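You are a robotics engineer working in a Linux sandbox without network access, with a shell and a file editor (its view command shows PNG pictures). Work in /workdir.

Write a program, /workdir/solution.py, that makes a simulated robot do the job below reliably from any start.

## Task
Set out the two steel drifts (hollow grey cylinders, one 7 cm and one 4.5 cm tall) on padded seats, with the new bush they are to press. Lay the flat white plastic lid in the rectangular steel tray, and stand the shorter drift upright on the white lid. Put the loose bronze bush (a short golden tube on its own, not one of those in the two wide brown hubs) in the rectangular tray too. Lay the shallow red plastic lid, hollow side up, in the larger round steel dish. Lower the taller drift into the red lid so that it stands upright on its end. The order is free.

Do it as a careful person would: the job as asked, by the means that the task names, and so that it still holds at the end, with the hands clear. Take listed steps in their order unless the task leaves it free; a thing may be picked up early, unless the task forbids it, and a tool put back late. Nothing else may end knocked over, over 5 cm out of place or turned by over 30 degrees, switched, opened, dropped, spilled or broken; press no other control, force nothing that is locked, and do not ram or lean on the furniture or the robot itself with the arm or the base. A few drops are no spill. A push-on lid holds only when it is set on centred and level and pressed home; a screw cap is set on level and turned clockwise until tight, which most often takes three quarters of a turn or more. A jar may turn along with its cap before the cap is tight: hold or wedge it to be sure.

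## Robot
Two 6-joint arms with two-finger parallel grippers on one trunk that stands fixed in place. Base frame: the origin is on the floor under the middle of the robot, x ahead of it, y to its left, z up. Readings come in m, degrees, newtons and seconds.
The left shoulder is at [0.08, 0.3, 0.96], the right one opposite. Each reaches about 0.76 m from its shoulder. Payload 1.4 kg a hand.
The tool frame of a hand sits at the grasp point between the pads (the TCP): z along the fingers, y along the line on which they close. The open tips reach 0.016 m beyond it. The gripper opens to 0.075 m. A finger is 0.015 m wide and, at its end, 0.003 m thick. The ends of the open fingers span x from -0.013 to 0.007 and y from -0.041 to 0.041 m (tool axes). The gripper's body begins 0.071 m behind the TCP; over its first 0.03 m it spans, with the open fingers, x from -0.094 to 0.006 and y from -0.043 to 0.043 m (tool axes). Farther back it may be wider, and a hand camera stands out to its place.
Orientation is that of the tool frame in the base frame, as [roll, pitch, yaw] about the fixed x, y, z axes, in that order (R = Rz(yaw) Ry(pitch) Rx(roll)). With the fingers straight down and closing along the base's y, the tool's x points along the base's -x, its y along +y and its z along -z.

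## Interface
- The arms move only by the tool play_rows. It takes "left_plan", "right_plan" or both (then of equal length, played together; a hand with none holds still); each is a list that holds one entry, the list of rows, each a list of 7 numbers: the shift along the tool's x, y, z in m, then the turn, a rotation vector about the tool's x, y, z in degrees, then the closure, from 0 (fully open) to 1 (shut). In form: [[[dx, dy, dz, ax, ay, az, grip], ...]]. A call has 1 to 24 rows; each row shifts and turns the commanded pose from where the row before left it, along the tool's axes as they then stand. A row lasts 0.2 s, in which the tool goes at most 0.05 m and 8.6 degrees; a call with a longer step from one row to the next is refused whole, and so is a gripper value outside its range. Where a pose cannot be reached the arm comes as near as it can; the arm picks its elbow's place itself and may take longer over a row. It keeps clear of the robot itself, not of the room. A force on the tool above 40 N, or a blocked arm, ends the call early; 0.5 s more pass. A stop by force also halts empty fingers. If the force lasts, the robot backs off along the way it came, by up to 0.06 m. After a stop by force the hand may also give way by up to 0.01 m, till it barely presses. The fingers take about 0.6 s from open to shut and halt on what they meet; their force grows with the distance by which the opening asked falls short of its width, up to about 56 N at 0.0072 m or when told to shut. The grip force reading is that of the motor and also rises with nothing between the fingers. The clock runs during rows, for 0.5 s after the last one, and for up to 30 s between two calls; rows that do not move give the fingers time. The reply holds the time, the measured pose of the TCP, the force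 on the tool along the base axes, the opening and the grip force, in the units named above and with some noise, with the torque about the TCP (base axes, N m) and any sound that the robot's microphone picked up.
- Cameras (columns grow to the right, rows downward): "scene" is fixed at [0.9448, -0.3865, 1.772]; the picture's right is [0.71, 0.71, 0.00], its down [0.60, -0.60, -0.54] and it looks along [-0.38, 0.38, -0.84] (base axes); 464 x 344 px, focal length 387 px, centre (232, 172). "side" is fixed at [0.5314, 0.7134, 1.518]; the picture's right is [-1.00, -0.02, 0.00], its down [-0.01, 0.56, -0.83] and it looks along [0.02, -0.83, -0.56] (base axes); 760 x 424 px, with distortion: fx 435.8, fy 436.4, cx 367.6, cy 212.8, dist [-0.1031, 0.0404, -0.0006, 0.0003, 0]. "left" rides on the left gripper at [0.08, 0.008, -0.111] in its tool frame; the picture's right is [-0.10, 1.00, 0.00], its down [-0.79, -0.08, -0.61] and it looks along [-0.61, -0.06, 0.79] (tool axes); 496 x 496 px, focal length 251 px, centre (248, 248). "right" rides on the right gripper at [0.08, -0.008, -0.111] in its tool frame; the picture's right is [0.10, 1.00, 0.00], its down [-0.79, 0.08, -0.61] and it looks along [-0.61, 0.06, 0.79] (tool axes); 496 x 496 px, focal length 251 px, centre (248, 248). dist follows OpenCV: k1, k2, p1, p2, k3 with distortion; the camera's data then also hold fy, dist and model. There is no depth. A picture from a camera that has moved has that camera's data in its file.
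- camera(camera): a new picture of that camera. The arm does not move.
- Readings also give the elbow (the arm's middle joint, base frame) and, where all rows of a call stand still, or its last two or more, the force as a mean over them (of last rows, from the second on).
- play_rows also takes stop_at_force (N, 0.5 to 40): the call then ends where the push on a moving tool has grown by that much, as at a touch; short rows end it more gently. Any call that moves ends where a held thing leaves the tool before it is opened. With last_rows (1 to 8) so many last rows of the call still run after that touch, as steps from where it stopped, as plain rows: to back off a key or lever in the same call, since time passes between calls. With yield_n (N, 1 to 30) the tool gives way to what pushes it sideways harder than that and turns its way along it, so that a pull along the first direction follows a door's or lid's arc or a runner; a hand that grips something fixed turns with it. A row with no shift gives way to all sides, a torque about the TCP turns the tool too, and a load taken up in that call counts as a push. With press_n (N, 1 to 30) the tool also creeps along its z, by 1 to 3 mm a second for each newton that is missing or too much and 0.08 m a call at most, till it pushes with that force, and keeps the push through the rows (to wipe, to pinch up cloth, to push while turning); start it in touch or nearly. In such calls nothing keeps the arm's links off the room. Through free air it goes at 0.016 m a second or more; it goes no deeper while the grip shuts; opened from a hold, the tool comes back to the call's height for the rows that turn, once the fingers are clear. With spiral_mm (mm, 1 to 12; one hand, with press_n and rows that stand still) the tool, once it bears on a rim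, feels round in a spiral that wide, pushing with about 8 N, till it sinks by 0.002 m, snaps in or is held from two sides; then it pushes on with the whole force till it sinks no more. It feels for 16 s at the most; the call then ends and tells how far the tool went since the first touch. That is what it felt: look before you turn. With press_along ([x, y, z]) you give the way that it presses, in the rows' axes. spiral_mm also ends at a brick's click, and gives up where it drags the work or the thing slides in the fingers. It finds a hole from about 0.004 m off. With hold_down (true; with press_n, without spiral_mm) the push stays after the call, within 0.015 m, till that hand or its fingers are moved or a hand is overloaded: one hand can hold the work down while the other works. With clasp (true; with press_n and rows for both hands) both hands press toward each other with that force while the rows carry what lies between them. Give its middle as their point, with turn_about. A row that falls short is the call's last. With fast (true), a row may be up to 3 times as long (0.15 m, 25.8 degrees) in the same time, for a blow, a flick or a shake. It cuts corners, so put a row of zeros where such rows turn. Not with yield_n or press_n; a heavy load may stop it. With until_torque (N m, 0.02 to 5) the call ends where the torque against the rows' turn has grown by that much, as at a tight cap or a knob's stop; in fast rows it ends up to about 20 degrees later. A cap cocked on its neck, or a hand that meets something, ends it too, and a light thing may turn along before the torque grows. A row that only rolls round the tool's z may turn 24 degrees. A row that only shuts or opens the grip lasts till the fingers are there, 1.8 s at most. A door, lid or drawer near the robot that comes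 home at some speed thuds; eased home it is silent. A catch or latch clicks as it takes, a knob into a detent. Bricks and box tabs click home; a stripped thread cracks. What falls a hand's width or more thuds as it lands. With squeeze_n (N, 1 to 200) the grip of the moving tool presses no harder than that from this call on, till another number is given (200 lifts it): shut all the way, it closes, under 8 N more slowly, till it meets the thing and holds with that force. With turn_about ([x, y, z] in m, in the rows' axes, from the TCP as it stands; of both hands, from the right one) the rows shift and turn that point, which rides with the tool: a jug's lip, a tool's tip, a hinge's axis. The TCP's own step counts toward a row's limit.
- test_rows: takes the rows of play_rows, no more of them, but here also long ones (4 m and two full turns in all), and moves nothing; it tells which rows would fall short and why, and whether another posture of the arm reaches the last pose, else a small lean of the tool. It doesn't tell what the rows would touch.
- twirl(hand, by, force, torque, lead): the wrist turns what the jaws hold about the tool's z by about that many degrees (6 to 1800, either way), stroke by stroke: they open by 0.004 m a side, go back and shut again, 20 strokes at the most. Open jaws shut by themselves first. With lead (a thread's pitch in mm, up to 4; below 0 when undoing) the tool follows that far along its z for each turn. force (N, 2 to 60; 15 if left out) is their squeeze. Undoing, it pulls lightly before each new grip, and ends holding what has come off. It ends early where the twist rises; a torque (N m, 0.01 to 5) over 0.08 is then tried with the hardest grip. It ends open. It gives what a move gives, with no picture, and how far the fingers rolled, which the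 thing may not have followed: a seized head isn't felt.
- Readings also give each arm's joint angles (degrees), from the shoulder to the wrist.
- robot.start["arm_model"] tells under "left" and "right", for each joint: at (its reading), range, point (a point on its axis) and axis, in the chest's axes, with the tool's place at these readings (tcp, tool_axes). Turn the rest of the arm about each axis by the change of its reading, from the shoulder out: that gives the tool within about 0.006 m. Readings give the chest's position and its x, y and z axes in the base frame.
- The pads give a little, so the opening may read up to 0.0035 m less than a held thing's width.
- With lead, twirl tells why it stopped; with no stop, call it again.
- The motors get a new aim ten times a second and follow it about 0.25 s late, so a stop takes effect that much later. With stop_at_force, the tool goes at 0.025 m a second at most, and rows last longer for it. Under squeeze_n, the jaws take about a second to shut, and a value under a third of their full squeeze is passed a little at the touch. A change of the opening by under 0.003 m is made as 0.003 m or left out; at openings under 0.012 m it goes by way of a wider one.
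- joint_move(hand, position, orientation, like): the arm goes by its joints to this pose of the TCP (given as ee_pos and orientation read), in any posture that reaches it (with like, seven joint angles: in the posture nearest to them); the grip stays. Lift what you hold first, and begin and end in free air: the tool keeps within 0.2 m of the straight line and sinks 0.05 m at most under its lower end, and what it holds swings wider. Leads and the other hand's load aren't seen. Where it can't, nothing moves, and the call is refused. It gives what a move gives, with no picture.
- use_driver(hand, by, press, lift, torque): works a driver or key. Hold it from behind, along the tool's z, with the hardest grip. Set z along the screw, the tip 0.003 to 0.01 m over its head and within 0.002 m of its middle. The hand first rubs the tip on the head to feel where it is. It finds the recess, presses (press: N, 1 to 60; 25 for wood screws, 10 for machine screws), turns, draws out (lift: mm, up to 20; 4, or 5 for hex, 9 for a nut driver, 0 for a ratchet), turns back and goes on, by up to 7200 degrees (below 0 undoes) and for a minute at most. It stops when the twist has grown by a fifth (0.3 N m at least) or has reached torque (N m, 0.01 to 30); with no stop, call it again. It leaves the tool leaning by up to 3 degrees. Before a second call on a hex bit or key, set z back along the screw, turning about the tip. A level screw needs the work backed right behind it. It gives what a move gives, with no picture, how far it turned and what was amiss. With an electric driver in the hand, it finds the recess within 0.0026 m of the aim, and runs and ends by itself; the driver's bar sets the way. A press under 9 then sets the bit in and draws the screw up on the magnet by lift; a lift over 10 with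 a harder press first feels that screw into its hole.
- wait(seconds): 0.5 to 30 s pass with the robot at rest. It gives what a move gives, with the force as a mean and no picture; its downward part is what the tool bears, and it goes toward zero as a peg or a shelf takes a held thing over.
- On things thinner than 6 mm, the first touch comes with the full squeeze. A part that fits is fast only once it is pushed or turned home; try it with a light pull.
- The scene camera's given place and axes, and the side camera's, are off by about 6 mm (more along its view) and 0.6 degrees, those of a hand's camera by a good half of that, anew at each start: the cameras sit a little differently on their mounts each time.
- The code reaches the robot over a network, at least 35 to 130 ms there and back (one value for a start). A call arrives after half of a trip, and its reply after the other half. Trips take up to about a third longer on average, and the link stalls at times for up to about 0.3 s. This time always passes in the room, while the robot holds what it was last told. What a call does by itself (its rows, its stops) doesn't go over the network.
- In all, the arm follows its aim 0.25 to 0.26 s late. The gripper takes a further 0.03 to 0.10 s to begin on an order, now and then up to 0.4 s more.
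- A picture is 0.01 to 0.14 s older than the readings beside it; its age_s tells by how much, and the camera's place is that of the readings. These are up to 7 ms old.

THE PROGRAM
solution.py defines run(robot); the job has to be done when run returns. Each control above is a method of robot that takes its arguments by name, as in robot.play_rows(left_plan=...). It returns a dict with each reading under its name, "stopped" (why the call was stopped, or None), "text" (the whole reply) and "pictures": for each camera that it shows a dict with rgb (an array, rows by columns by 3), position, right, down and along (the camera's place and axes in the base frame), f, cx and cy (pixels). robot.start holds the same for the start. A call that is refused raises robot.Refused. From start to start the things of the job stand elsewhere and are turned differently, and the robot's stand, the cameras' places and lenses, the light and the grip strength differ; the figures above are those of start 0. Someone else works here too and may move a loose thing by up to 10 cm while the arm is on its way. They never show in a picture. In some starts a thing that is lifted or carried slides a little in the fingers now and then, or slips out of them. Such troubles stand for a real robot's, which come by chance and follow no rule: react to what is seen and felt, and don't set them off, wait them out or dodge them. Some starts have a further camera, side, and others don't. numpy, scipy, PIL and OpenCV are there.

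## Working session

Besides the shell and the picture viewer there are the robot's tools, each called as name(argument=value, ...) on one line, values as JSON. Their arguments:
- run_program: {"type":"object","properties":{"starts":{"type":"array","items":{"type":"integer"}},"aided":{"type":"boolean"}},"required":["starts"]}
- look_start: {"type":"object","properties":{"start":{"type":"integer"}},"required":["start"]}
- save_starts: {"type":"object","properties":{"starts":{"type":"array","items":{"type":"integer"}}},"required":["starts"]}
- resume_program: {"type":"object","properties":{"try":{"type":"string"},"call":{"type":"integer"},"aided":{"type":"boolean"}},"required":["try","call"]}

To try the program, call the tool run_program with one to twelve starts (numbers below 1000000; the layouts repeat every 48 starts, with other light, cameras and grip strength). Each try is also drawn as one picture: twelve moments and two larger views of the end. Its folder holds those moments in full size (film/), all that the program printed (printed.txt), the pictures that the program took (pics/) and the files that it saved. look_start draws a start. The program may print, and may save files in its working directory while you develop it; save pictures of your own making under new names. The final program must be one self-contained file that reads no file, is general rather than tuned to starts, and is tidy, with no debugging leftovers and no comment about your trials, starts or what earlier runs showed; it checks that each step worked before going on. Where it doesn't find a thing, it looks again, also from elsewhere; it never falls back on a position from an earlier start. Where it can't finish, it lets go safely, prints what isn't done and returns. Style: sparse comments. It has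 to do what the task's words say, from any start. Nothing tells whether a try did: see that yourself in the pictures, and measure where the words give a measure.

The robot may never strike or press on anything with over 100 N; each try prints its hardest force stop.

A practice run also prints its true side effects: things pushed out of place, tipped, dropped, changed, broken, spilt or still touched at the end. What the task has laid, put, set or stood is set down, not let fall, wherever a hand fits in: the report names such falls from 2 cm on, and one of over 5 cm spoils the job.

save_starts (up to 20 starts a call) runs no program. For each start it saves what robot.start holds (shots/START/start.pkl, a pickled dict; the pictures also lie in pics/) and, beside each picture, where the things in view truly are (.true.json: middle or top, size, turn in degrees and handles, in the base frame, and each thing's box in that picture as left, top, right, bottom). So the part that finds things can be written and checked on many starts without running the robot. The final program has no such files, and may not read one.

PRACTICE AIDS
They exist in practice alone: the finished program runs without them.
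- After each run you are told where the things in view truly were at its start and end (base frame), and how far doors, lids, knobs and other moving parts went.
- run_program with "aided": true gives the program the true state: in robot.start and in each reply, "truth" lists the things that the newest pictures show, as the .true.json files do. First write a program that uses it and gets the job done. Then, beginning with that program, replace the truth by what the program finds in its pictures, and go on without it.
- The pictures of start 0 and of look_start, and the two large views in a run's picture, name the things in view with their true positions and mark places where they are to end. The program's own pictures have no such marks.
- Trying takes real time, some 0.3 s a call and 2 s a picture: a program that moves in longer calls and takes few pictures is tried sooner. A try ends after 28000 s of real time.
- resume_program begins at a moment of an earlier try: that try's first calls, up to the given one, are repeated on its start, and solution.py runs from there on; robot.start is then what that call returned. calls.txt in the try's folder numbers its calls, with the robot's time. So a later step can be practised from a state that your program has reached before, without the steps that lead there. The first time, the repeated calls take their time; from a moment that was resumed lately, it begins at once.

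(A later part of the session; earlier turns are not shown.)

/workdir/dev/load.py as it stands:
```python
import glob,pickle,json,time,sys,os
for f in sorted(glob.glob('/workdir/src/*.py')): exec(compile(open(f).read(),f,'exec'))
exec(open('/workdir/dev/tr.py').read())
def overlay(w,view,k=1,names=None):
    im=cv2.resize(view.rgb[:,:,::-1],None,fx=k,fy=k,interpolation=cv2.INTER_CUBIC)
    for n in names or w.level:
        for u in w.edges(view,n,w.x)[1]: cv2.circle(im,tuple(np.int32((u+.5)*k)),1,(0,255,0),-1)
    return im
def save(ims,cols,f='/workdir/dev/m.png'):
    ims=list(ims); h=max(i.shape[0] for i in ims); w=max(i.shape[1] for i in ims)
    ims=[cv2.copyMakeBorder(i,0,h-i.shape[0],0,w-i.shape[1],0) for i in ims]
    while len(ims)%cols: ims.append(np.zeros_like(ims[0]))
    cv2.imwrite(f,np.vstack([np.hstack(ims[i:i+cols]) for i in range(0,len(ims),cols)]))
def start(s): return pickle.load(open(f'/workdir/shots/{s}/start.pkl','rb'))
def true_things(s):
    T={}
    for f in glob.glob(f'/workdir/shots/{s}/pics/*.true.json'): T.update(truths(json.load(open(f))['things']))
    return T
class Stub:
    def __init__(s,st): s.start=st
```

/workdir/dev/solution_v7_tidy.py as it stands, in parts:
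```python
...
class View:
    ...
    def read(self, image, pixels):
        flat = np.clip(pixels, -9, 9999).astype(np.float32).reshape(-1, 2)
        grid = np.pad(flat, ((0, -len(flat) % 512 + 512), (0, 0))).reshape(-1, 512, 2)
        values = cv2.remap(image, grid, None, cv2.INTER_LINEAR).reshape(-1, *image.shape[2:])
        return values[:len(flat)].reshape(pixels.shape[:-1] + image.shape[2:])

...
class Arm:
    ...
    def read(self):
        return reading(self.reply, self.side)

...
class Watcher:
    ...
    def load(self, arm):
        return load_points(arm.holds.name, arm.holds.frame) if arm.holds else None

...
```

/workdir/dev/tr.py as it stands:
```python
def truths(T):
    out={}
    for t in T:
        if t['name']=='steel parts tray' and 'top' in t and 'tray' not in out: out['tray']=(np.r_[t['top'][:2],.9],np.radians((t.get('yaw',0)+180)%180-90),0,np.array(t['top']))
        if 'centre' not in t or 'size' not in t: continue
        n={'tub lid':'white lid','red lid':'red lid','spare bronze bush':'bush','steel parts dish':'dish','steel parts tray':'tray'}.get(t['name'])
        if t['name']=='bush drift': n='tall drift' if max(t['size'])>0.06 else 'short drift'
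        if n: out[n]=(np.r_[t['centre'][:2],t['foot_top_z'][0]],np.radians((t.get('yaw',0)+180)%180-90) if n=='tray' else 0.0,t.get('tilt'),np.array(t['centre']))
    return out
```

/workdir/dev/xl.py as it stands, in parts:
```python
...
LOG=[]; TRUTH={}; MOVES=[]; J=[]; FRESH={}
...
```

run_program(starts=[342,343,344,345,346,347,348,349,350,351,352,353], aided=true)

```text
start 342: the program ran to its end; ended at 423 s after 257 calls; force stops 0; side effects: none; picture: runs/043_start342/film.png
truly, at the start (base frame, m): tub lid middle [0.58, -0.252, 0.902], turned 32.0 degrees; steel parts tray top [0.73, -0.13, 0.902], turned -90.0 degrees; bush drift middle [0.597, -0.069, 0.922], turned -142.0 degrees; spare bronze bush middle [0.59, -0.13, 0.91], turned -90.0 degrees; red lid middle [0.664, 0.309, 0.906], turned -12.0 degrees; dish top [0.73, 0.09, 0.914], turned -90.0 degrees; bush drift middle [0.55, 0.165, 0.935], turned 15.0 degrees; red lid top [0.664, 0.309, 0.904], turned -12.0 degrees; hex key middle [0.704, -0.484, 0.902], turned -175.0 degrees; steel parts tray middle [0.73, -0.13, 0.928], turned -90.0 degrees; steel parts dish middle [0.73, 0.09, 0.921], turned -90.0 degrees
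truly, at the end (base frame, m): tub lid middle [0.75, -0.101, 0.906], turned 33.0 degrees; steel parts tray top [0.73, -0.13, 0.902], turned -90.0 degrees; bush drift middle [0.743, -0.095, 0.931], turned -149.0 degrees; spare bronze bush middle [0.726, -0.159, 0.914], turned -121.0 degrees; red lid middle [0.725, 0.086, 0.92], turned -16.0 degrees; dish top [0.73, 0.09, 0.914], turned -90.0 degrees; bush drift middle [0.731, 0.083, 0.953], turned 11.0 degrees; red lid top [0.725, 0.086, 0.918], turned -16.0 degrees; hex key middle [0.704, -0.484, 0.902], turned -175.0 degrees; steel parts tray middle [0.73, -0.13, 0.928], turned -90.0 degrees
truly, parts that move: pliers handle turns from 0 (shut) to 24 (open) degrees: -0 at the start, -0 to -0 on the way, -0 at the end; tester on key slides from 0 (shut) to 2 (open) mm: -0 at the start, -0 to -0 on the way, -0 at the end; test key slides from 0 (shut) to 2 (open) mm: -0 at the start, -0 to -0 on the way, -0 at the end; bath heat key slides from 0 (shut) to 2 (open) mm: -0 at the start, -0 to -0 on the way, -0 at the end; bath start key slides from 0 (shut) to 2 (open) mm: -0 at the start, -0 to -0 on the way, -0 at the end
Setback: the white lid is not where it was.
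Setback: the right hand was stopped (stopped in row 4 (right hand): the held thing left the tool; the commanded pose is now the measured one).
pending []

start 343: the program ran to its end; ended at 768 s after 358 calls; force stops 0; side effects: drift tipped; drift on the floor; drift was dropped, not set down; picture: runs/043_start343/film.png
truly, at the start (base frame, m): tub lid middle [0.433, -0.229, 0.902], turned 164.0 degrees; steel parts tray top [0.58, -0.13, 0.902], turned -90.0 degrees; bush drift middle [0.464, -0.022, 0.922], turned 117.0 degrees; spare bronze bush middle [0.44, -0.13, 0.91], turned -90.0 degrees; red lid middle [0.569, 0.272, 0.906], turned 19.0 degrees; dish top [0.58, 0.09, 0.914], turned -90.0 degrees; bush drift middle [0.405, 0.038, 0.935], turned 122.0 degrees; red lid top [0.569, 0.272, 0.904], turned 19.0 degrees; hex key middle [0.554, -0.484, 0.902], turned -175.0 degrees; steel parts tray middle [0.58, -0.13, 0.928], turned -90.0 degrees; steel parts dish middle [0.58, 0.09, 0.921], turned -90.0 degrees; ring pliers middle [0.694, -0.478, 0.906], turned -90.0 degrees; funnel middle [0.73, 0.19, 0.962], turned -90.0 degrees; pliers handle middle [0.681, -0.526, 0.906], turned to -0.0 degrees (shut 0.0, open 24.0)
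truly, at the end (base frame, m): tub lid middle [0.597, -0.107, 0.906], turned 178.0 degrees; steel parts tray top [0.58, -0.13, 0.902], turned -90.0 degrees; bush drift middle [0.604, -0.105, 0.931], turned 160.0 degrees; spare bronze bush middle [0.571, -0.178, 0.914], turned -115.0 degrees; red lid middle [0.58, 0.089, 0.92], turned 0.0 degrees; dish top [0.58, 0.09, 0.914], turned -90.0 degrees; red lid top [0.58, 0.089, 0.918], turned 0.0 degrees; hex key middle [0.554, -0.484, 0.902], turned -175.0 degrees; steel parts tray middle [0.58, -0.13, 0.928], turned -90.0 degrees; steel parts dish middle [0.58, 0.09, 0.921], turned -90.0 degrees
truly, parts that move: pliers handle turns from 0 (shut) to 24 (open) degrees: -0 at the start, -0 to -0 on the way, -0 at the end; test key slides from 0 (shut) to 2 (open) mm: -0 at the start, -0 to -0 on the way, -0 at the end; tester on key slides from 0 (shut) to 2 (open) mm: -0 at the start, -0 to -0 on the way, -0 at the end; bath heat key slides from 0 (shut) to 2 (open) mm: -0 at the start, -0 to -0 on the way, -0 at the end; bath start key slides from 0 (shut) to 2 (open) mm: -0 at the start, -0 to -0 on the way, -0 at the end
Setback: the left hand was stopped (stopped in row 5 (left hand): the held thing left the tool; the commanded pose is now the measured one).
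Setback: the left hand was stopped (stopped in row 4 (left hand): the held thing left the tool; the commanded pose is now the measured one).
Setback: the tall drift is not between the fingers.
Setback: the left hand was stopped (it did not follow).
Setback: the tall drift is not where it was.
Setback: the tall drift is not between the fingers.
pending ['tall drift']

start 344: the program ran to its end; ended at 586 s after 358 calls; force stops 0; side effects: none; picture: runs/043_start344/film.png
truly, at the start (base frame, m): tub lid middle [0.531, -0.169, 0.902], turned 59.0 degrees; steel parts tray top [0.68, -0.03, 0.902], turned -90.0 degrees; bush drift middle [0.537, 0.028, 0.922], turned -56.0 degrees; spare bronze bush middle [0.54, -0.03, 0.91], turned -90.0 degrees; red lid middle [0.517, 0.205, 0.906], turned 17.0 degrees; dish top [0.666, 0.201, 0.914], turned -164.0 degrees; bush drift middle [0.502, 0.124, 0.935], turned 135.0 degrees; red lid top [0.517, 0.205, 0.904], turned 17.0 degrees; hex key middle [0.654, -0.384, 0.902], turned -175.0 degrees; steel parts dish middle [0.666, 0.201, 0.921], turned -164.0 degrees; ring pliers middle [0.794, -0.378, 0.906], turned -90.0 degrees; steel parts tray middle [0.68, -0.03, 0.928], turned -90.0 degrees; pliers handle middle [0.781, -0.426, 0.906], turned to -0.0 degrees (shut 0.0, open 24.0); funnel middle [0.83, 0.29, 0.962], turned -90.0 degrees
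truly, at the end (base frame, m): tub lid middle [0.7, 0.002, 0.906], turned 61.0 degrees; steel parts tray top [0.68, -0.03, 0.902], turned -90.0 degrees; bush drift middle [0.697, 0.003, 0.931], turned -65.0 degrees; spare bronze bush middle [0.68, -0.062, 0.914], turned -136.0 degrees; red lid middle [0.7, 0.187, 0.92], turned 59.0 degrees; dish top [0.67, 0.197, 0.914], turned -162.0 degrees; bush drift middle [0.71, 0.182, 0.953], turned 157.0 degrees; red lid top [0.7, 0.187, 0.918], turned 59.0 degrees; hex key middle [0.654, -0.384, 0.902], turned -175.0 degrees; steel parts dish middle [0.67, 0.197, 0.921], turned -162.0 degrees; ring pliers middle [0.794, -0.378, 0.906], turned -90.0 degrees; steel parts tray middle [0.68, -0.03, 0.928], turned -90.0 degrees
truly, parts that move: pliers handle turns from 0 (shut) to 24 (open) degrees: -0 at the start, -0 to -0 on the way, -0 at the end; test key slides from 0 (shut) to 2 (open) mm: -0 at the start, -0 to -0 on the way, -0 at the end; tester on key slides from 0 (shut) to 2 (open) mm: -0 at the start, -0 to -0 on the way, -0 at the end
Setback: the red lid is not where it was.
Setback: the left hand was stopped (stopped in row 13 (left hand): the held thing left the tool; the commanded pose is now the measured one).
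Setback: the left hand was stopped (stopped in row 6 (left hand): the held thing left the tool; the commanded pose is now the measured one).
pending []

start 345: the program ran to its end; ended at 325 s after 208 calls; force stops 0; side effects: none; picture: runs/043_start345/film.png
truly, at the start (base frame, m): tub lid middle [0.588, -0.239, 0.902], turned 83.0 degrees; steel parts tray top [0.73, -0.08, 0.902], turned -90.0 degrees; bush drift middle [0.576, 0.009, 0.922], turned 65.0 degrees; spare bronze bush middle [0.59, -0.08, 0.91], turned -90.0 degrees; red lid middle [0.71, 0.268, 0.906], turned -92.0 degrees; dish top [0.708, 0.131, 0.914], turned -9.0 degrees; bush drift middle [0.564, 0.245, 0.935], turned -28.0 degrees; red lid top [0.71, 0.268, 0.904], turned -92.0 degrees; hex key middle [0.704, -0.434, 0.902], turned -175.0 degrees; steel parts dish middle [0.708, 0.131, 0.921], turned -9.0 degrees; steel parts tray middle [0.73, -0.08, 0.928], turned -90.0 degrees; ring pliers middle [0.844, -0.428, 0.906], turned -90.0 degrees
truly, at the end (base frame, m): tub lid middle [0.751, -0.051, 0.906], turned 70.0 degrees; steel parts tray top [0.73, -0.08, 0.902], turned -90.0 degrees; bush drift middle [0.738, -0.062, 0.931], turned 63.0 degrees; spare bronze bush middle [0.727, -0.121, 0.914], turned -111.0 degrees; red lid middle [0.713, 0.129, 0.92], turned -83.0 degrees; dish top [0.708, 0.131, 0.914], turned -9.0 degrees; bush drift middle [0.712, 0.128, 0.953], turned -33.0 degrees; red lid top [0.713, 0.129, 0.918], turned -83.0 degrees; hex key middle [0.704, -0.434, 0.902], turned -175.0 degrees; steel parts dish middle [0.708, 0.131, 0.921], turned -9.0 degrees; steel parts tray middle [0.73, -0.08, 0.928], turned -90.0 degrees
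truly, parts that move: pliers handle turns from 0 (shut) to 24 (open) degrees: -0 at the start, -0 to -0 on the way, -0 at the end; test key slides from 0 (shut) to 2 (open) mm: -0 at the start, -0 to -0 on the way, -0 at the end; tester on key slides from 0 (shut) to 2 (open) mm: -0 at the start, -0 to -0 on the way, -0 at the end; bath heat key slides from 0 (shut) to 2 (open) mm: -0 at the start, -0 to -0 on the way, -0 at the end; bath start key slides from 0 (shut) to 2 (open) mm: -0 at the start, -0 to -0 on the way, -0 at the end
pending []

start 346: the program ran to its end; ended at 298 s after 205 calls; force stops 0; side effects: none; picture: runs/043_start346/film.png
truly, at the start (base frame, m): tub lid middle [0.526, -0.232, 0.902], turned -178.0 degrees; steel parts tray top [0.68, -0.13, 0.902], turned -90.0 degrees; bush drift middle [0.562, -0.055, 0.922], turned -5.0 degrees; spare bronze bush middle [0.54, -0.13, 0.91], turned -90.0 degrees; red lid middle [0.56, 0.228, 0.906], turned 103.0 degrees; dish top [0.68, 0.09, 0.914], turned -90.0 degrees; bush drift middle [0.505, 0.049, 0.935], turned -22.0 degrees; red lid top [0.56, 0.228, 0.904], turned 103.0 degrees; hex key middle [0.654, -0.484, 0.902], turned -175.0 degrees; steel parts tray middle [0.68, -0.13, 0.928], turned -90.0 degrees; steel parts dish middle [0.68, 0.09, 0.921], turned -90.0 degrees; ring pliers middle [0.794, -0.478, 0.906], turned -90.0 degrees; pliers handle middle [0.781, -0.526, 0.906], turned to -0.0 degrees (shut 0.0, open 24.0); funnel middle [0.83, 0.19, 0.962], turned -90.0 degrees
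truly, at the end (base frame, m): tub lid middle [0.7, -0.107, 0.906], turned -142.0 degrees; steel parts tray top [0.68, -0.13, 0.902], turned -90.0 degrees; bush drift middle [0.706, -0.106, 0.931], turned -6.0 degrees; spare bronze bush middle [0.675, -0.179, 0.914], turned -113.0 degrees; red lid middle [0.683, 0.088, 0.92], turned 93.0 degrees; dish top [0.68, 0.09, 0.914], turned -90.0 degrees; bush drift middle [0.686, 0.088, 0.953], turned -9.0 degrees; red lid top [0.683, 0.088, 0.918], turned 93.0 degrees; steel parts tray middle [0.68, -0.13, 0.928], turned -90.0 degrees; hex key middle [0.654, -0.484, 0.902], turned -175.0 degrees; steel parts dish middle [0.68, 0.09, 0.921], turned -90.0 degrees
truly, parts that move: pliers handle turns from 0 (shut) to 24 (open) degrees: -0 at the start, -0 to -0 on the way, -0 at the end; test key slides from 0 (shut) to 2 (open) mm: -0 at the start, -0 to -0 on the way, -0 at the end; tester on key slides from 0 (shut) to 2 (open) mm: -0 at the start, -0 to -0 on the way, -0 at the end
pending []

start 347: the program ran to its end; ended at 310 s after 203 calls; force stops 0; side effects: none; picture: runs/043_start347/film.png
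truly, at the start (base frame, m): tub lid middle [0.55, -0.2, 0.902], turned -90.0 degrees; steel parts tray top [0.68, -0.08, 0.902], turned -90.0 degrees; bush drift middle [0.517, -0.005, 0.922], turned -125.0 degrees; spare bronze bush middle [0.54, -0.08, 0.91], turned -90.0 degrees; red lid middle [0.607, 0.351, 0.906], turned -134.0 degrees; dish top [0.68, 0.14, 0.914], turned -90.0 degrees; bush drift middle [0.514, 0.21, 0.935], turned 8.0 degrees; red lid top [0.607, 0.351, 0.904], turned -134.0 degrees; hex key middle [0.654, -0.434, 0.902], turned -175.0 degrees; steel parts dish middle [0.68, 0.14, 0.921], turned -90.0 degrees; steel parts tray middle [0.68, -0.08, 0.928], turned -90.0 degrees; ring pliers middle [0.794, -0.428, 0.906], turned -90.0 degrees; pliers handle middle [0.781, -0.476, 0.906], turned to -0.0 degrees (shut 0.0, open 24.0); funnel middle [0.83, 0.24, 0.962], turned -90.0 degrees
truly, at the end (base frame, m): tub lid middle [0.697, -0.051, 0.906], turned -92.0 degrees; steel parts tray top [0.68, -0.08, 0.902], turned -90.0 degrees; bush drift middle [0.698, -0.051, 0.931], turned -137.0 degrees; spare bronze bush middle [0.691, -0.118, 0.914], turned -109.0 degrees; red lid middle [0.688, 0.135, 0.92], turned -151.0 degrees; dish top [0.68, 0.14, 0.914], turned -90.0 degrees; bush drift middle [0.689, 0.134, 0.953], turned 2.0 degrees; red lid top [0.688, 0.135, 0.918], turned -151.0 degrees; hex key middle [0.654, -0.434, 0.902], turned -175.0 degrees; steel parts dish middle [0.68, 0.14, 0.921], turned -90.0 degrees; steel parts tray middle [0.68, -0.08, 0.928], turned -90.0 degrees
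truly, parts that move: pliers handle turns from 0 (shut) to 24 (open) degrees: -0 at the start, -0 to -0 on the way, -0 at the end; test key slides from 0 (shut) to 2 (open) mm: -0 at the start, -0 to -0 on the way, -0 at the end; tester on key slides from 0 (shut) to 2 (open) mm: -0 at the start, -0 to -0 on the way, -0 at the end; bath start key slides from 0 (shut) to 2 (open) mm: -0 at the start, -0 to -0 on the way, -0 at the end; bath heat key slides from 0 (shut) to 2 (open) mm: -0 at the start, -0 to -0 on the way, -0 at the end
pending []

start 348: the program ran to its end; ended at 306 s after 209 calls; force stops 0; side effects: none; picture: runs/043_start348/film.png
truly, at the start (base frame, m): tub lid middle [0.603, -0.289, 0.902], turned 176.0 degrees; steel parts tray top [0.73, -0.13, 0.902], turned -90.0 degrees; bush drift middle [0.592, -0.062, 0.922], turned -32.0 degrees; spare bronze bush middle [0.59, -0.13, 0.91], turned -90.0 degrees; red lid middle [0.666, 0.292, 0.906], turned 179.0 degrees; dish top [0.73, 0.09, 0.914], turned -90.0 degrees; bush drift middle [0.557, 0.052, 0.935], turned 32.0 degrees; red lid top [0.666, 0.292, 0.904], turned 179.0 degrees; hex key middle [0.704, -0.484, 0.902], turned -175.0 degrees; steel parts tray middle [0.73, -0.13, 0.928], turned -90.0 degrees; steel parts dish middle [0.73, 0.09, 0.921], turned -90.0 degrees
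truly, at the end (base frame, m): tub lid middle [0.749, -0.099, 0.906], turned 171.0 degrees; steel parts tray top [0.73, -0.13, 0.902], turned -90.0 degrees; bush drift middle [0.733, -0.092, 0.931], turned -36.0 degrees; spare bronze bush middle [0.728, -0.163, 0.914], turned -104.0 degrees; red lid middle [0.735, 0.088, 0.92], turned 162.0 degrees; dish top [0.73, 0.09, 0.914], turned -90.0 degrees; bush drift middle [0.737, 0.089, 0.953], turned 42.0 degrees; red lid top [0.735, 0.088, 0.918], turned 162.0 degrees; hex key middle [0.704, -0.484, 0.902], turned -175.0 degrees; steel parts tray middle [0.73, -0.13, 0.928], turned -90.0 degrees; steel parts dish middle [0.73, 0.09, 0.921], turned -90.0 degrees
truly, parts that move: pliers handle turns from 0 (shut) to 24 (open) degrees: -0 at the start, -0 to -0 on the way, -0 at the end; test key slides from 0 (shut) to 2 (open) mm: -0 at the start, -0 to -0 on the way, -0 at the end; tester on key slides from 0 (shut) to 2 (open) mm: -0 at the start, -0 to -0 on the way, -0 at the end; bath heat key slides from 0 (shut) to 2 (open) mm: -0 at the start, -0 to -0 on the way, -0 at the end; bath start key slides from 0 (shut) to 2 (open) mm: -0 at the start, -0 to -0 on the way, -0 at the end
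pending []

start 349: the program ran to its end; ended at 534 s after 328 calls; force stops 0; side effects: none; picture: runs/043_start349/film.png
truly, at the start (base frame, m): tub lid middle [0.579, -0.247, 0.902], turned -124.0 degrees; steel parts tray top [0.73, -0.13, 0.902], turned -90.0 degrees; bush drift middle [0.566, -0.074, 0.922], turned 76.0 degrees; spare bronze bush middle [0.59, -0.13, 0.91], turned -90.0 degrees; red lid middle [0.579, 0.196, 0.906], turned 4.0 degrees; dish top [0.719, 0.076, 0.914], turned 86.0 degrees; bush drift middle [0.649, 0.204, 0.935], turned 97.0 degrees; red lid top [0.579, 0.196, 0.904], turned 4.0 degrees; hex key middle [0.704, -0.484, 0.902], turned -175.0 degrees; steel parts tray middle [0.73, -0.13, 0.928], turned -90.0 degrees; steel parts dish middle [0.719, 0.076, 0.921], turned 86.0 degrees
truly, at the end (base frame, m): tub lid middle [0.748, -0.104, 0.906], turned -123.0 degrees; steel parts tray top [0.729, -0.131, 0.902], turned -90.0 degrees; bush drift middle [0.745, -0.112, 0.931], turned 67.0 degrees; spare bronze bush middle [0.73, -0.174, 0.914], turned -126.0 degrees; red lid middle [0.725, 0.071, 0.92], turned 3.0 degrees; dish top [0.719, 0.076, 0.914], turned 86.0 degrees; bush drift middle [0.725, 0.068, 0.953], turned 63.0 degrees; red lid top [0.725, 0.071, 0.918], turned 3.0 degrees; hex key middle [0.704, -0.484, 0.902], turned -175.0 degrees; steel parts tray middle [0.729, -0.131, 0.928], turned -90.0 degrees; steel parts dish middle [0.719, 0.076, 0.921], turned 86.0 degrees
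truly, parts that move: pliers handle turns from 0 (shut) to 24 (open) degrees: -0 at the start, -0 to -0 on the way, -0 at the end; test key slides from 0 (shut) to 2 (open) mm: -0 at the start, -0 to -0 on the way, -0 at the end; tester on key slides from 0 (shut) to 2 (open) mm: -0 at the start, -0 to -0 on the way, -0 at the end; bath heat key slides from 0 (shut) to 2 (open) mm: -0 at the start, -0 to -0 on the way, -0 at the end; bath start key slides from 0 (shut) to 2 (open) mm: -0 at the start, -0 to -0 on the way, -0 at the end
Setback: the left hand was stopped (stopped in row 5 (left hand): the held thing left the tool; the commanded pose is now the measured one).
pending []

start 350: the program ran to its end; ended at 369 s after 248 calls; force stops 0; side effects: none; picture: runs/043_start350/film.png
truly, at the start (base frame, m): tub lid middle [0.531, -0.283, 0.902], turned -157.0 degrees; steel parts tray top [0.68, -0.13, 0.902], turned -90.0 degrees; bush drift middle [0.544, -0.016, 0.922], turned 68.0 degrees; spare bronze bush middle [0.54, -0.13, 0.91], turned -90.0 degrees; red lid middle [0.545, 0.303, 0.906], turned -174.0 degrees; dish top [0.665, 0.076, 0.914], turned 99.0 degrees; bush drift middle [0.527, 0.121, 0.935], turned -9.0 degrees; red lid top [0.545, 0.303, 0.904], turned -174.0 degrees; hex key middle [0.654, -0.484, 0.902], turned -175.0 degrees; steel parts tray middle [0.68, -0.13, 0.928], turned -90.0 degrees; steel parts dish middle [0.665, 0.076, 0.921], turned 99.0 degrees; ring pliers middle [0.794, -0.478, 0.906], turned -90.0 degrees; pliers handle middle [0.781, -0.526, 0.906], turned to -0.0 degrees (shut 0.0, open 24.0); funnel middle [0.83, 0.19, 0.962], turned -90.0 degrees
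truly, at the end (base frame, m): tub lid middle [0.701, -0.098, 0.906], turned -169.0 degrees; steel parts tray top [0.68, -0.13, 0.902], turned -90.0 degrees; bush drift middle [0.695, -0.096, 0.931], turned 59.0 degrees; spare bronze bush middle [0.681, -0.164, 0.914], turned -105.0 degrees; red lid middle [0.663, 0.074, 0.92], turned -144.0 degrees; dish top [0.665, 0.076, 0.914], turned 99.0 degrees; bush drift middle [0.663, 0.076, 0.953], turned -8.0 degrees; red lid top [0.663, 0.074, 0.918], turned -144.0 degrees; hex key middle [0.654, -0.484, 0.902], turned -175.0 degrees; steel parts tray middle [0.68, -0.13, 0.928], turned -90.0 degrees; steel parts dish middle [0.665, 0.076, 0.921], turned 99.0 degrees
truly, parts that move: pliers handle turns from 0 (shut) to 24 (open) degrees: -0 at the start, -0 to -0 on the way, -0 at the end; test key slides from 0 (shut) to 2 (open) mm: -0 at the start, -0 to -0 on the way, -0 at the end; tester on key slides from 0 (shut) to 2 (open) mm: -0 at the start, -0 to -0 on the way, -0 at the end; bath heat key slides from 0 (shut) to 2 (open) mm: -0 at the start, -0 to -0 on the way, -0 at the end
Setback: the left hand was stopped (stopped in row 4 (left hand): the held thing left the tool; the commanded pose is now the measured one).
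pending []

start 351: the program ran to its end; ended at 313 s after 202 calls; force stops 0; side effects: none; picture: runs/043_start351/film.png
truly, at the start (base frame, m): tub lid middle [0.527, -0.171, 0.902], turned 67.0 degrees; steel parts tray top [0.68, -0.03, 0.902], turned -90.0 degrees; bush drift middle [0.556, 0.048, 0.922], turned -158.0 degrees; spare bronze bush middle [0.54, -0.03, 0.91], turned -90.0 degrees; red lid middle [0.542, 0.227, 0.906], turned 168.0 degrees; dish top [0.677, 0.197, 0.914], turned -96.0 degrees; bush drift middle [0.513, 0.132, 0.935], turned 83.0 degrees; red lid top [0.542, 0.227, 0.904], turned 168.0 degrees; hex key middle [0.654, -0.384, 0.902], turned -175.0 degrees; steel parts dish middle [0.677, 0.197, 0.921], turned -96.0 degrees; ring pliers middle [0.794, -0.378, 0.906], turned -90.0 degrees; steel parts tray middle [0.68, -0.03, 0.928], turned -90.0 degrees; pliers handle middle [0.781, -0.426, 0.906], turned to -0.0 degrees (shut 0.0, open 24.0); funnel middle [0.83, 0.29, 0.962], turned -90.0 degrees
truly, at the end (base frame, m): tub lid middle [0.701, 0.01, 0.906], turned 117.0 degrees; steel parts tray top [0.681, -0.03, 0.902], turned -90.0 degrees; bush drift middle [0.693, 0.009, 0.931], turned -167.0 degrees; spare bronze bush middle [0.69, -0.053, 0.914], turned -102.0 degrees; red lid middle [0.682, 0.195, 0.92], turned 167.0 degrees; dish top [0.677, 0.197, 0.914], turned -96.0 degrees; bush drift middle [0.683, 0.198, 0.953], turned 95.0 degrees; red lid top [0.682, 0.195, 0.918], turned 167.0 degrees; hex key middle [0.654, -0.384, 0.902], turned -175.0 degrees; steel parts dish middle [0.677, 0.197, 0.921], turned -96.0 degrees; ring pliers middle [0.794, -0.378, 0.906], turned -90.0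 degrees; steel parts tray middle [0.681, -0.03, 0.928], turned -90.0 degrees
truly, parts that move: pliers handle turns from 0 (shut) to 24 (open) degrees: -0 at the start, -0 to -0 on the way, -0 at the end; test key slides from 0 (shut) to 2 (open) mm: -0 at the start, -0 to -0 on the way, -0 at the end; tester on key slides from 0 (shut) to 2 (open) mm: -0 at the start, -0 to -0 on the way, -0 at the end
pending []

start 352: the program ran to its end; ended at 321 s after 205 calls; force stops 0; side effects: none; picture: runs/043_start352/film.png
truly, at the start (base frame, m): tub lid middle [0.577, -0.261, 0.902], turned -12.0 degrees; steel parts tray top [0.73, -0.18, 0.902], turned -90.0 degrees; bush drift middle [0.615, -0.05, 0.922], turned -129.0 degrees; spare bronze bush middle [0.59, -0.18, 0.91], turned -90.0 degrees; red lid middle [0.571, 0.222, 0.906], turned 120.0 degrees; dish top [0.73, 0.04, 0.914], turned -90.0 degrees; bush drift middle [0.594, 0.061, 0.935], turned -17.0 degrees; red lid top [0.571, 0.222, 0.904], turned 120.0 degrees; steel parts tray middle [0.73, -0.18, 0.928], turned -90.0 degrees; hex key middle [0.704, -0.534, 0.902], turned -175.0 degrees; steel parts dish middle [0.73, 0.04, 0.921], turned -90.0 degrees
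truly, at the end (base frame, m): tub lid middle [0.749, -0.148, 0.906], turned -8.0 degrees; steel parts tray top [0.73, -0.18, 0.902], turned -90.0 degrees; bush drift middle [0.746, -0.143, 0.931], turned -141.0 degrees; spare bronze bush middle [0.728, -0.21, 0.914], turned -105.0 degrees; red lid middle [0.717, 0.053, 0.92], turned 96.0 degrees; dish top [0.73, 0.04, 0.914], turned -90.0 degrees; bush drift middle [0.721, 0.057, 0.953], turned -14.0 degrees; red lid top [0.717, 0.053, 0.918], turned 96.0 degrees; steel parts tray middle [0.73, -0.18, 0.928], turned -90.0 degrees; hex key middle [0.704, -0.534, 0.902], turned -175.0 degrees
truly, parts that move: pliers handle turns from 0 (shut) to 24 (open) degrees: -0 at the start, -0 to -0 on the way, -0 at the end; test key slides from 0 (shut) to 2 (open) mm: -0 at the start, -0 to -0 on the way, -0 at the end; tester on key slides from 0 (shut) to 2 (open) mm: -0 at the start, -0 to -0 on the way, -0 at the end; bath heat key slides from 0 (shut) to 2 (open) mm: -0 at the start, -0 to -0 on the way, -0 at the end
pending []

start 353: the program ran to its end; ended at 308 s after 204 calls; force stops 0; side effects: none; picture: runs/043_start353/film.png
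truly, at the start (base frame, m): tub lid middle [0.588, -0.223, 0.902], turned 76.0 degrees; steel parts tray top [0.73, -0.13, 0.902], turned -90.0 degrees; bush drift middle [0.605, -0.035, 0.922], turned -129.0 degrees; spare bronze bush middle [0.59, -0.13, 0.91], turned -90.0 degrees; red lid middle [0.603, 0.25, 0.906], turned -149.0 degrees; dish top [0.695, 0.094, 0.914], turned 0.0 degrees; bush drift middle [0.588, 0.131, 0.935], turned -2.0 degrees; red lid top [0.603, 0.25, 0.904], turned -149.0 degrees; hex key middle [0.704, -0.484, 0.902], turned -175.0 degrees; steel parts dish middle [0.695, 0.094, 0.921], turned 0.0 degrees; steel parts tray middle [0.73, -0.13, 0.928], turned -90.0 degrees
truly, at the end (base frame, m): tub lid middle [0.751, -0.097, 0.906], turned 75.0 degrees; steel parts tray top [0.73, -0.13, 0.902], turned -90.0 degrees; bush drift middle [0.743, -0.092, 0.931], turned -139.0 degrees; spare bronze bush middle [0.733, -0.163, 0.914], turned -104.0 degrees; red lid middle [0.701, 0.088, 0.92], turned -151.0 degrees; dish top [0.695, 0.094, 0.914], turned 0.0 degrees; bush drift middle [0.699, 0.089, 0.953], turned -3.0 degrees; red lid top [0.701, 0.088, 0.918], turned -151.0 degrees; hex key middle [0.704, -0.484, 0.902], turned -175.0 degrees; steel parts dish middle [0.695, 0.094, 0.921], turned 0.0 degrees; steel parts tray middle [0.73, -0.13, 0.928], turned -90.0 degrees
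truly, parts that move: pliers handle turns from 0 (shut) to 24 (open) degrees: -0 at the start, -0 to -0 on the way, -0 at the end; test key slides from 0 (shut) to 2 (open) mm: -0 at the start, -0 to -0 on the way, -0 at the end; tester on key slides from 0 (shut) to 2 (open) mm: -0 at the start, -0 to -0 on the way, -0 at the end
pending []
```

```bash
cd /workdir; sed -n '/OPTION red lid/,$p' runs/043_start343/out.txt | grep -v "^   see" | cut -c1-210; echo; sed -n '/OPTION tall/,$p' runs/043_start343/out.txt | grep "^   see" | cut -c1-170 | tail -22
```

```text
#136 OPTION red lid left seat_goal 0.0117 [0.569 0.274 0.919] az-3 t43 0.0750 0.0680
  grasp #151 l [0.5687 0.2759 0.9196] t43.1 err [1. 1. 1.] F [-2. -1. -0.] gap 0.0618 20.5 slack 134/123
#154 plan red lid seat_goal 0.0120 [0.58  0.091 0.934] az-22 t43
#156 plan red lid seat_goal 0.0120 [0.579 0.091 0.934] az-22 t43
  bear_down #166 l [0.5838 0.0879 0.9319] t44.6 err [ 4. -3.  9.] F [ 2. -1.  4.] gap 0.0618 20.1 slack 84/74
  release #167 l [0.5831 0.0884 0.9291] t44.1 err [ 4. -2.  6.] F [-2.  0.  2.] gap 0.0748 0.0 slack 83/73
SURVEY 177 tr(4,1) di(4,0) ta(4,-1) wh(4,1) bu(2,-2) sh(3,-1) re(4,-1) missing []
#177 OPTION tall drift left seat_goal 0.0101 [0.407 0.039 0.959] az-37 t49 0.0750 0.0320
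  grasp #189 l [0.4082 0.0369 0.9606] t49.2 err [ 1. -1.  2.] F [-2.  0.  1.] gap 0.031 53.0 slack 198/192
   STOP 191 stopped in row 5 (left hand): the held thing left the tool; the commanded pose is now the measured one
#191 SETBACK the left hand was stopped (stopped in row 5 (left hand): the held thing left the tool; the commanded pose is now the measured one)
SURVEY 206 tr(4,2) di(4,2) wh(2,0) bu(2,-2) sh(3,-0) re(3,-0) ta(4,-1) missing []
#206 OPTION tall drift left seat_goal 0.0101 [0.397 0.044 0.959] az-37 t49 0.0750 0.0320
  grasp #216 l [0.3976 0.0427 0.9586] t48.8 err [-0. -1. -0.] F [-1.  1. -0.] gap 0.0305 53.4 slack 206/201
   STOP 218 stopped in row 4 (left hand): the held thing left the tool; the commanded pose is now the measured one
   TEXT 218 ['heard: thud']
#218 SETBACK the left hand was stopped (stopped in row 4 (left hand): the held thing left the tool; the commanded pose is now the measured one)
SURVEY 233 tr(4,2) di(4,2) wh(2,0) bu(1,-1) sh(3,-0) re(3,0) missing [('tall drift', [0.649, 1.343, 0.016], 90)]
SURVEY 245 tr(3,2) di(3,2) wh(5,1) bu(1,-2) sh(2,-0) re(2,0) ta(-272,-1389)T90/90 missing []
#245 OPTION tall drift left seat_goal 0.0101 [ 0.37  -0.066  0.918] az24 t72 0.0750 0.0320
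  grasp #258 l [ 0.3646 -0.0664  0.9089] t70.6 err [ -7.  -1. -10.] F [-2. -3. -2.] gap 0.0 38.1 slack 14/16
#258 SETBACK the tall drift is not between the fingers
#263 SETBACK the left hand was stopped (it did not follow)
SURVEY 276 tr(4,2) di(3,3) wh(2,0) bu(-0,-1) sh(2,0) re(2,1) ta(-258,-1565)T90/90 missing []
#276 OPTION tall drift right seat_goal 0.0102 [ 0.391 -0.246  0.924] az90 t35 0.0750 0.0320
#280 SETBACK the tall drift is not where it was
SURVEY 289 tr(3,2) di(3,3) wh(3,1) bu(1,-0) sh(2,0) re(3,1) ta(-258,-1571)T90/90 missing []
#289 OPTION tall drift right seat_goal 0.0102 [ 0.39  -0.251  0.924] az90 t35 0.0750 0.0320
  grasp #302 r [ 0.3996 -0.2523  0.9255] t34.9 err [0. 1. 1.] F [-1. -0.  1.] gap 0.0 40.2 slack 136/142
#302 SETBACK the tall drift is not between the fingers
SURVEY 316 tr(3,1) di(4,3) wh(4,2) bu(2,0) sh(3,1) re(3,2) missing [('tall drift', [0.649, 1.343, 0.016], 90)]
SURVEY 326 tr(3,2) di(4,3) wh(5,2) bu(2,-0) sh(4,1) re(3,1) missing [('tall drift', [0.649, 1.343, 0.016], 90)]
#326 OPTION None None () -1.0000 None
SURVEY 336 tr(6,2) di(4,2) wh(4,3) bu(3,0) sh(2,1) re(2,1) missing [('tall drift', [0.649, 1.343, 0.016], 90)]
#336 OPTION None None () -1.0000 None
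SURVEY 346 tr(4,3) di(4,3) wh(4,2) bu(2,-0) sh(3,1) re(3,1) missing [('tall drift', [0.649, 1.343, 0.016], 90)]
#346 OPTION None None () -1.0000 None
SURVEY 356 tr(3,3) di(4,3) wh(3,2) bu(2,0) sh(3,1) re(3,1) missing [('tall drift', [0.649, 1.343, 0.016], 90)]
#356 OPTION None None () -1.0000 None

   see 180 tr6.1(4,1) di4.8(4,0) ta10.6(4,-2) sh4.4(3,-1) re5.6(4,-1) d [  2.   8. -14.] 
   see 183 tr6.1(4,1) di5.7(4,0) ta7.0(4,-2) sh4.8(3,-1) re3.2(3,-1) d [  3.   8. -13.] 
   see 209 tr5.7(4,2) di5.0(4,2) sh4.5(3,-0) re5.3(3,-0) ta11.5(4,-2) d [  1.   8. -12.] 
   see 212 tr6.0(4,2) di6.5(4,1) sh4.5(3,-0) re1.9(3,-0) ta7.7(4,-1) d [  1.   8. -13.] 
   see 249 tr1.6(3,1) di5.6(2,2) sh5.0(1,-1) re-0.8(1,-0) ta0.7(-269,-1388)T90/90 d [ 6. 13. -8.] 
   see 252 tr3.3(3,1) di7.0(2,2) ta2.4(-270,-1388)T90/90 d [  6.  13. -12.] 
   see 280 tr1.7(3,2) wh7.3(3,1) bu13.2(1,-1) sh6.5(2,0) ta-1.3(-258,-1565)T90/90 d [ 3. -3.  7.] 
   see 293 tr0.3(3,2) wh9.9(4,1) bu13.8(2,-0) sh5.8(3,1) ta0.1(-253,-1571)T90/90 d [-1. -4.  5.] 
   see 298 tr2.3(3,2) wh-0.1(4,1) bu9.6(2,0) ta0.8(-250,-1573)T90/90 d [ 0. -4.  7.] 
```

```bash
cd /workdir; cat > /tmp/x3.py <<'E'
exec(open('/workdir/dev/load.py').read())
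import re
np.set_printoptions(precision=3,suppress=True,linewidth=200)
for d in sorted(glob.glob('runs/0[2-4]*')):
    if not os.path.exists(d+'/out.txt'): continue
    txt=open(d+'/out.txt').read()
    if 'left the tool' not in txt: continue
    try: st,LOG,M=pickle.load(open(d+'/log.pkl','rb'))
    except Exception as e: continue
    nm=g=None
    for l in txt.splitlines():
        m=re.match(r'#\d+ OPTION (white lid|red lid|bush|short drift|tall drift) \w+ (\S+)',l)
        if m: nm,goal=m[1],m[2]
        m=re.match(r'\s*grasp #(\d+)',l)
        if m: g=int(m[1])
        m=re.match(r'\s*STOP (\d+) stopped in row (\d+).*left the tool',l)
        if m and nm and g:
            n=int(m[1])
            try:
                b=[e for e in LOG if e[0]<g][-1][2]['known']; a=[e for e in LOG if e[0]>n+6][0][2]['known']
                tcp=[x for x in M if x[0]==n][0][5][0]; t0=[x for x in M if x[0]==g][0][5][0]
            except Exception as e: continue
            edge=b['tray'][3][0]-.2
            print(d[5:],nm[:5],goal[:4],'+%d row %s'%(n-g,m[2]),'edge %.0f'%(1e3*(b[nm][3][0]-edge)),'T%s'%b[nm][2],'hand',np.round((tcp-t0)*1e3),'thing',np.round((a[nm][3]-b[nm][3])*1e3),'T%s'%a[nm][2])
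E
python3 /tmp/x3.py | sort -k2,2 -s
```

```text
036_start319 bush seat +4 row 10 edge 60 T0 hand [ 88. -27.  84.] thing [95. 32.  4.] T0
036_start320 bush seat +4 row 4 edge 60 T0 hand [ 38. -13.  81.] thing [  7. -18.   0.] T0
037_start316 bush seat +4 row 5 edge 61 T0 hand [ 40. -10.  81.] thing [55. 58.  4.] T90
040_start324 bush seat +1 row 6 edge 45 T0 hand [-4. -1. 18.] thing [-3. -1.  0.] T0
020_start14 red l 0.00 +1 row 5 edge 65 T0 hand [-8. -2. 18.] thing [-6.  3.  0.] T0
020_start17 red l 0.00 +4 row 13 edge 73 T0 hand [  61. -118.   68.] thing [ 41. -86.  23.] T66
021_start27 red l 0.00 +1 row 4 edge 85 T0 hand [-11.   0.   9.] thing [-4. -5.  0.] T0
021_start27 red l 0.00 +4 row 7 edge 81 T0 hand [ 51. -85.  68.] thing [ 43. -37.   0.] T0
029_start208 red l seat +4 row 9 edge 41 T0 hand [ 64. -78.  50.] thing [ 51. -62.   0.] T0
030_start227 red l seat +4 row 12 edge 52 T0 hand [  81. -131.   64.] thing [  47. -100.    0.] T0
035_start309 red l seat +4 row 4 edge 49 T0 hand [ 24. -29.  31.] thing [-4.  2.  0.] T0
043_start350 red l seat +4 row 4 edge 65 T0 hand [ 16. -36.  25.] thing [-21. -11.   0.] T0
020_start15 short 0.00 +3 row 3 edge 76 T0 hand [-0.  0. 27.] thing [-1.  2.  0.] T0
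021_start25 short 0.00 +5 row 8 edge 84 T0 hand [ 57. -23. 110.] thing [ 43. -13.   0.] T0
021_start25 short -0.0 +4 row 14 edge 115 T0 hand [-19. -13. 104.] thing [-38. -62.  -4.] T90
021_start31 short 0.00 +5 row 3 edge 76 T0 hand [  9.   3. 106.] thing [-31. -41.  -4.] T90
026_start10 short seat +5 row 4 edge 83 T0 hand [13.  2. 94.] thing [-4.  3.  0.] T0
027_start104 short turn +18 row 6 edge 130 T90 hand [-274. -194.  141.] thing [-354. -164. -899.] T0
030_start218 short seat +3 row 3 edge 42 T0 hand [ 4.  3. 27.] thing [3. 1. 0.] T0
030_start224 short seat +3 row 4 edge 62 T0 hand [ 1.  2. 26.] thing [-4. -1.  0.] T0
033_start107 short seat +5 row 8 edge 37 T0 hand [ 93. -21. 104.] thing [ 65. -71.  -4.] T90
033_start107 short seat +1 row 6 edge 89 T90 hand [ 0.  2. 20.] thing [79.  0.  0.] T90
035_start302 short seat +3 row 3 edge 64 T0 hand [ 4.  1. 36.] thing [-4. -2.  0.] T0
035_start307 short seat +6 row 5 edge 64 T0 hand [ 42. -18. 111.] thing [ 31. -56.  -4.] T90
036_start319 short seat +5 row 5 edge 76 T0 hand [ 39.  -2. 111.] thing [-1. 66. -4.] T90
036_start321 short seat +3 row 4 edge 80 T0 hand [ 4. -3. 33.] thing [-3.  0.  0.] T0
038_start319 short seat +6 row 6 edge 76 T0 hand [ 57.  -7. 108.] thing [31. 55. -4.] T90
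038_start319 short turn +4 row 13 edge 118 T90 hand [-23.  -9.  77.] thing [-22. -89.   4.] T0
043_start342 short seat +3 row 4 edge 67 T0 hand [ 6.  1. 37.] thing [-9. -2.  0.] T0
021_start26 tall  0.01 +5 row 5 edge 24 T0 hand [ 52. -29.  82.] thing [ 14. -37. -19.] T90
025_start35 tall  seat +7 row 1 edge 70 T0 hand [124.  15.  66.] thing [166.  26.  10.] T69
027_start103 tall  seat +6 row 4 edge 152 T54 hand [49. 33. 55.] thing [51. 24. -8.] T81
027_start106 tall  asid +1 row 1 edge 170 T66 hand [ 4. -0.  6.] thing [ 27.  -4. -14.] T90
029_start207 tall  seat +5 row 6 edge 33 T0 hand [68. 21. 78.] thing [ 40. -23. -19.] T90
033_start106 tall  asid +7 row 18 edge 177 T90 hand [-26. -21.  83.] thing [ 57. -28.  -1.] T90
033_start106 tall  seat +6 row 6 edge 74 T0 hand [74.  6. 80.] thing [ 63.  55. -19.] T90
033_start106 tall  turn +4 row 5 edge 64 T90 hand [ 1.  2. 31.] thing [-6.  1.  1.] T90
035_start313 tall  seat +3 row 4 edge 68 T0 hand [ 3. -0. 35.] thing [-10.   3.   0.] T0
038_start319 tall  seat +6 row 6 edge 67 T0 hand [ 43.  20. 119.] thing [ 72. -27. -20.] T90
040_start327 tall  seat +6 row 5 edge 46 T0 hand [ 32. -13.  95.] thing [ 38.  48. -19.] T90
040_start327 tall  seat +3 row 3 edge 47 T90 hand [ 0. -5. 32.] thing [-1.  2.  0.] T90
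043_start343 tall  seat +2 row 5 edge 25 T0 hand [ 4. -3. 31.] thing [-9.  5.  0.] T0
043_start343 tall  seat +2 row 4 edge 16 T0 hand [ 8. -6. 36.] thing [ 253. 1300. -919.] T90
043_start344 tall  seat +5 row 13 edge 22 T0 hand [141.  60.  80.] thing [140.  77.  -6.] T90
043_start344 tall  seat +5 row 6 edge 49 T90 hand [ 19. -18.  47.] thing [ 39. -14.   0.] T90
043_start349 tall  seat +6 row 5 edge 120 T0 hand [ 30. -39.  97.] thing [ 53.  31. -19.] T90
```

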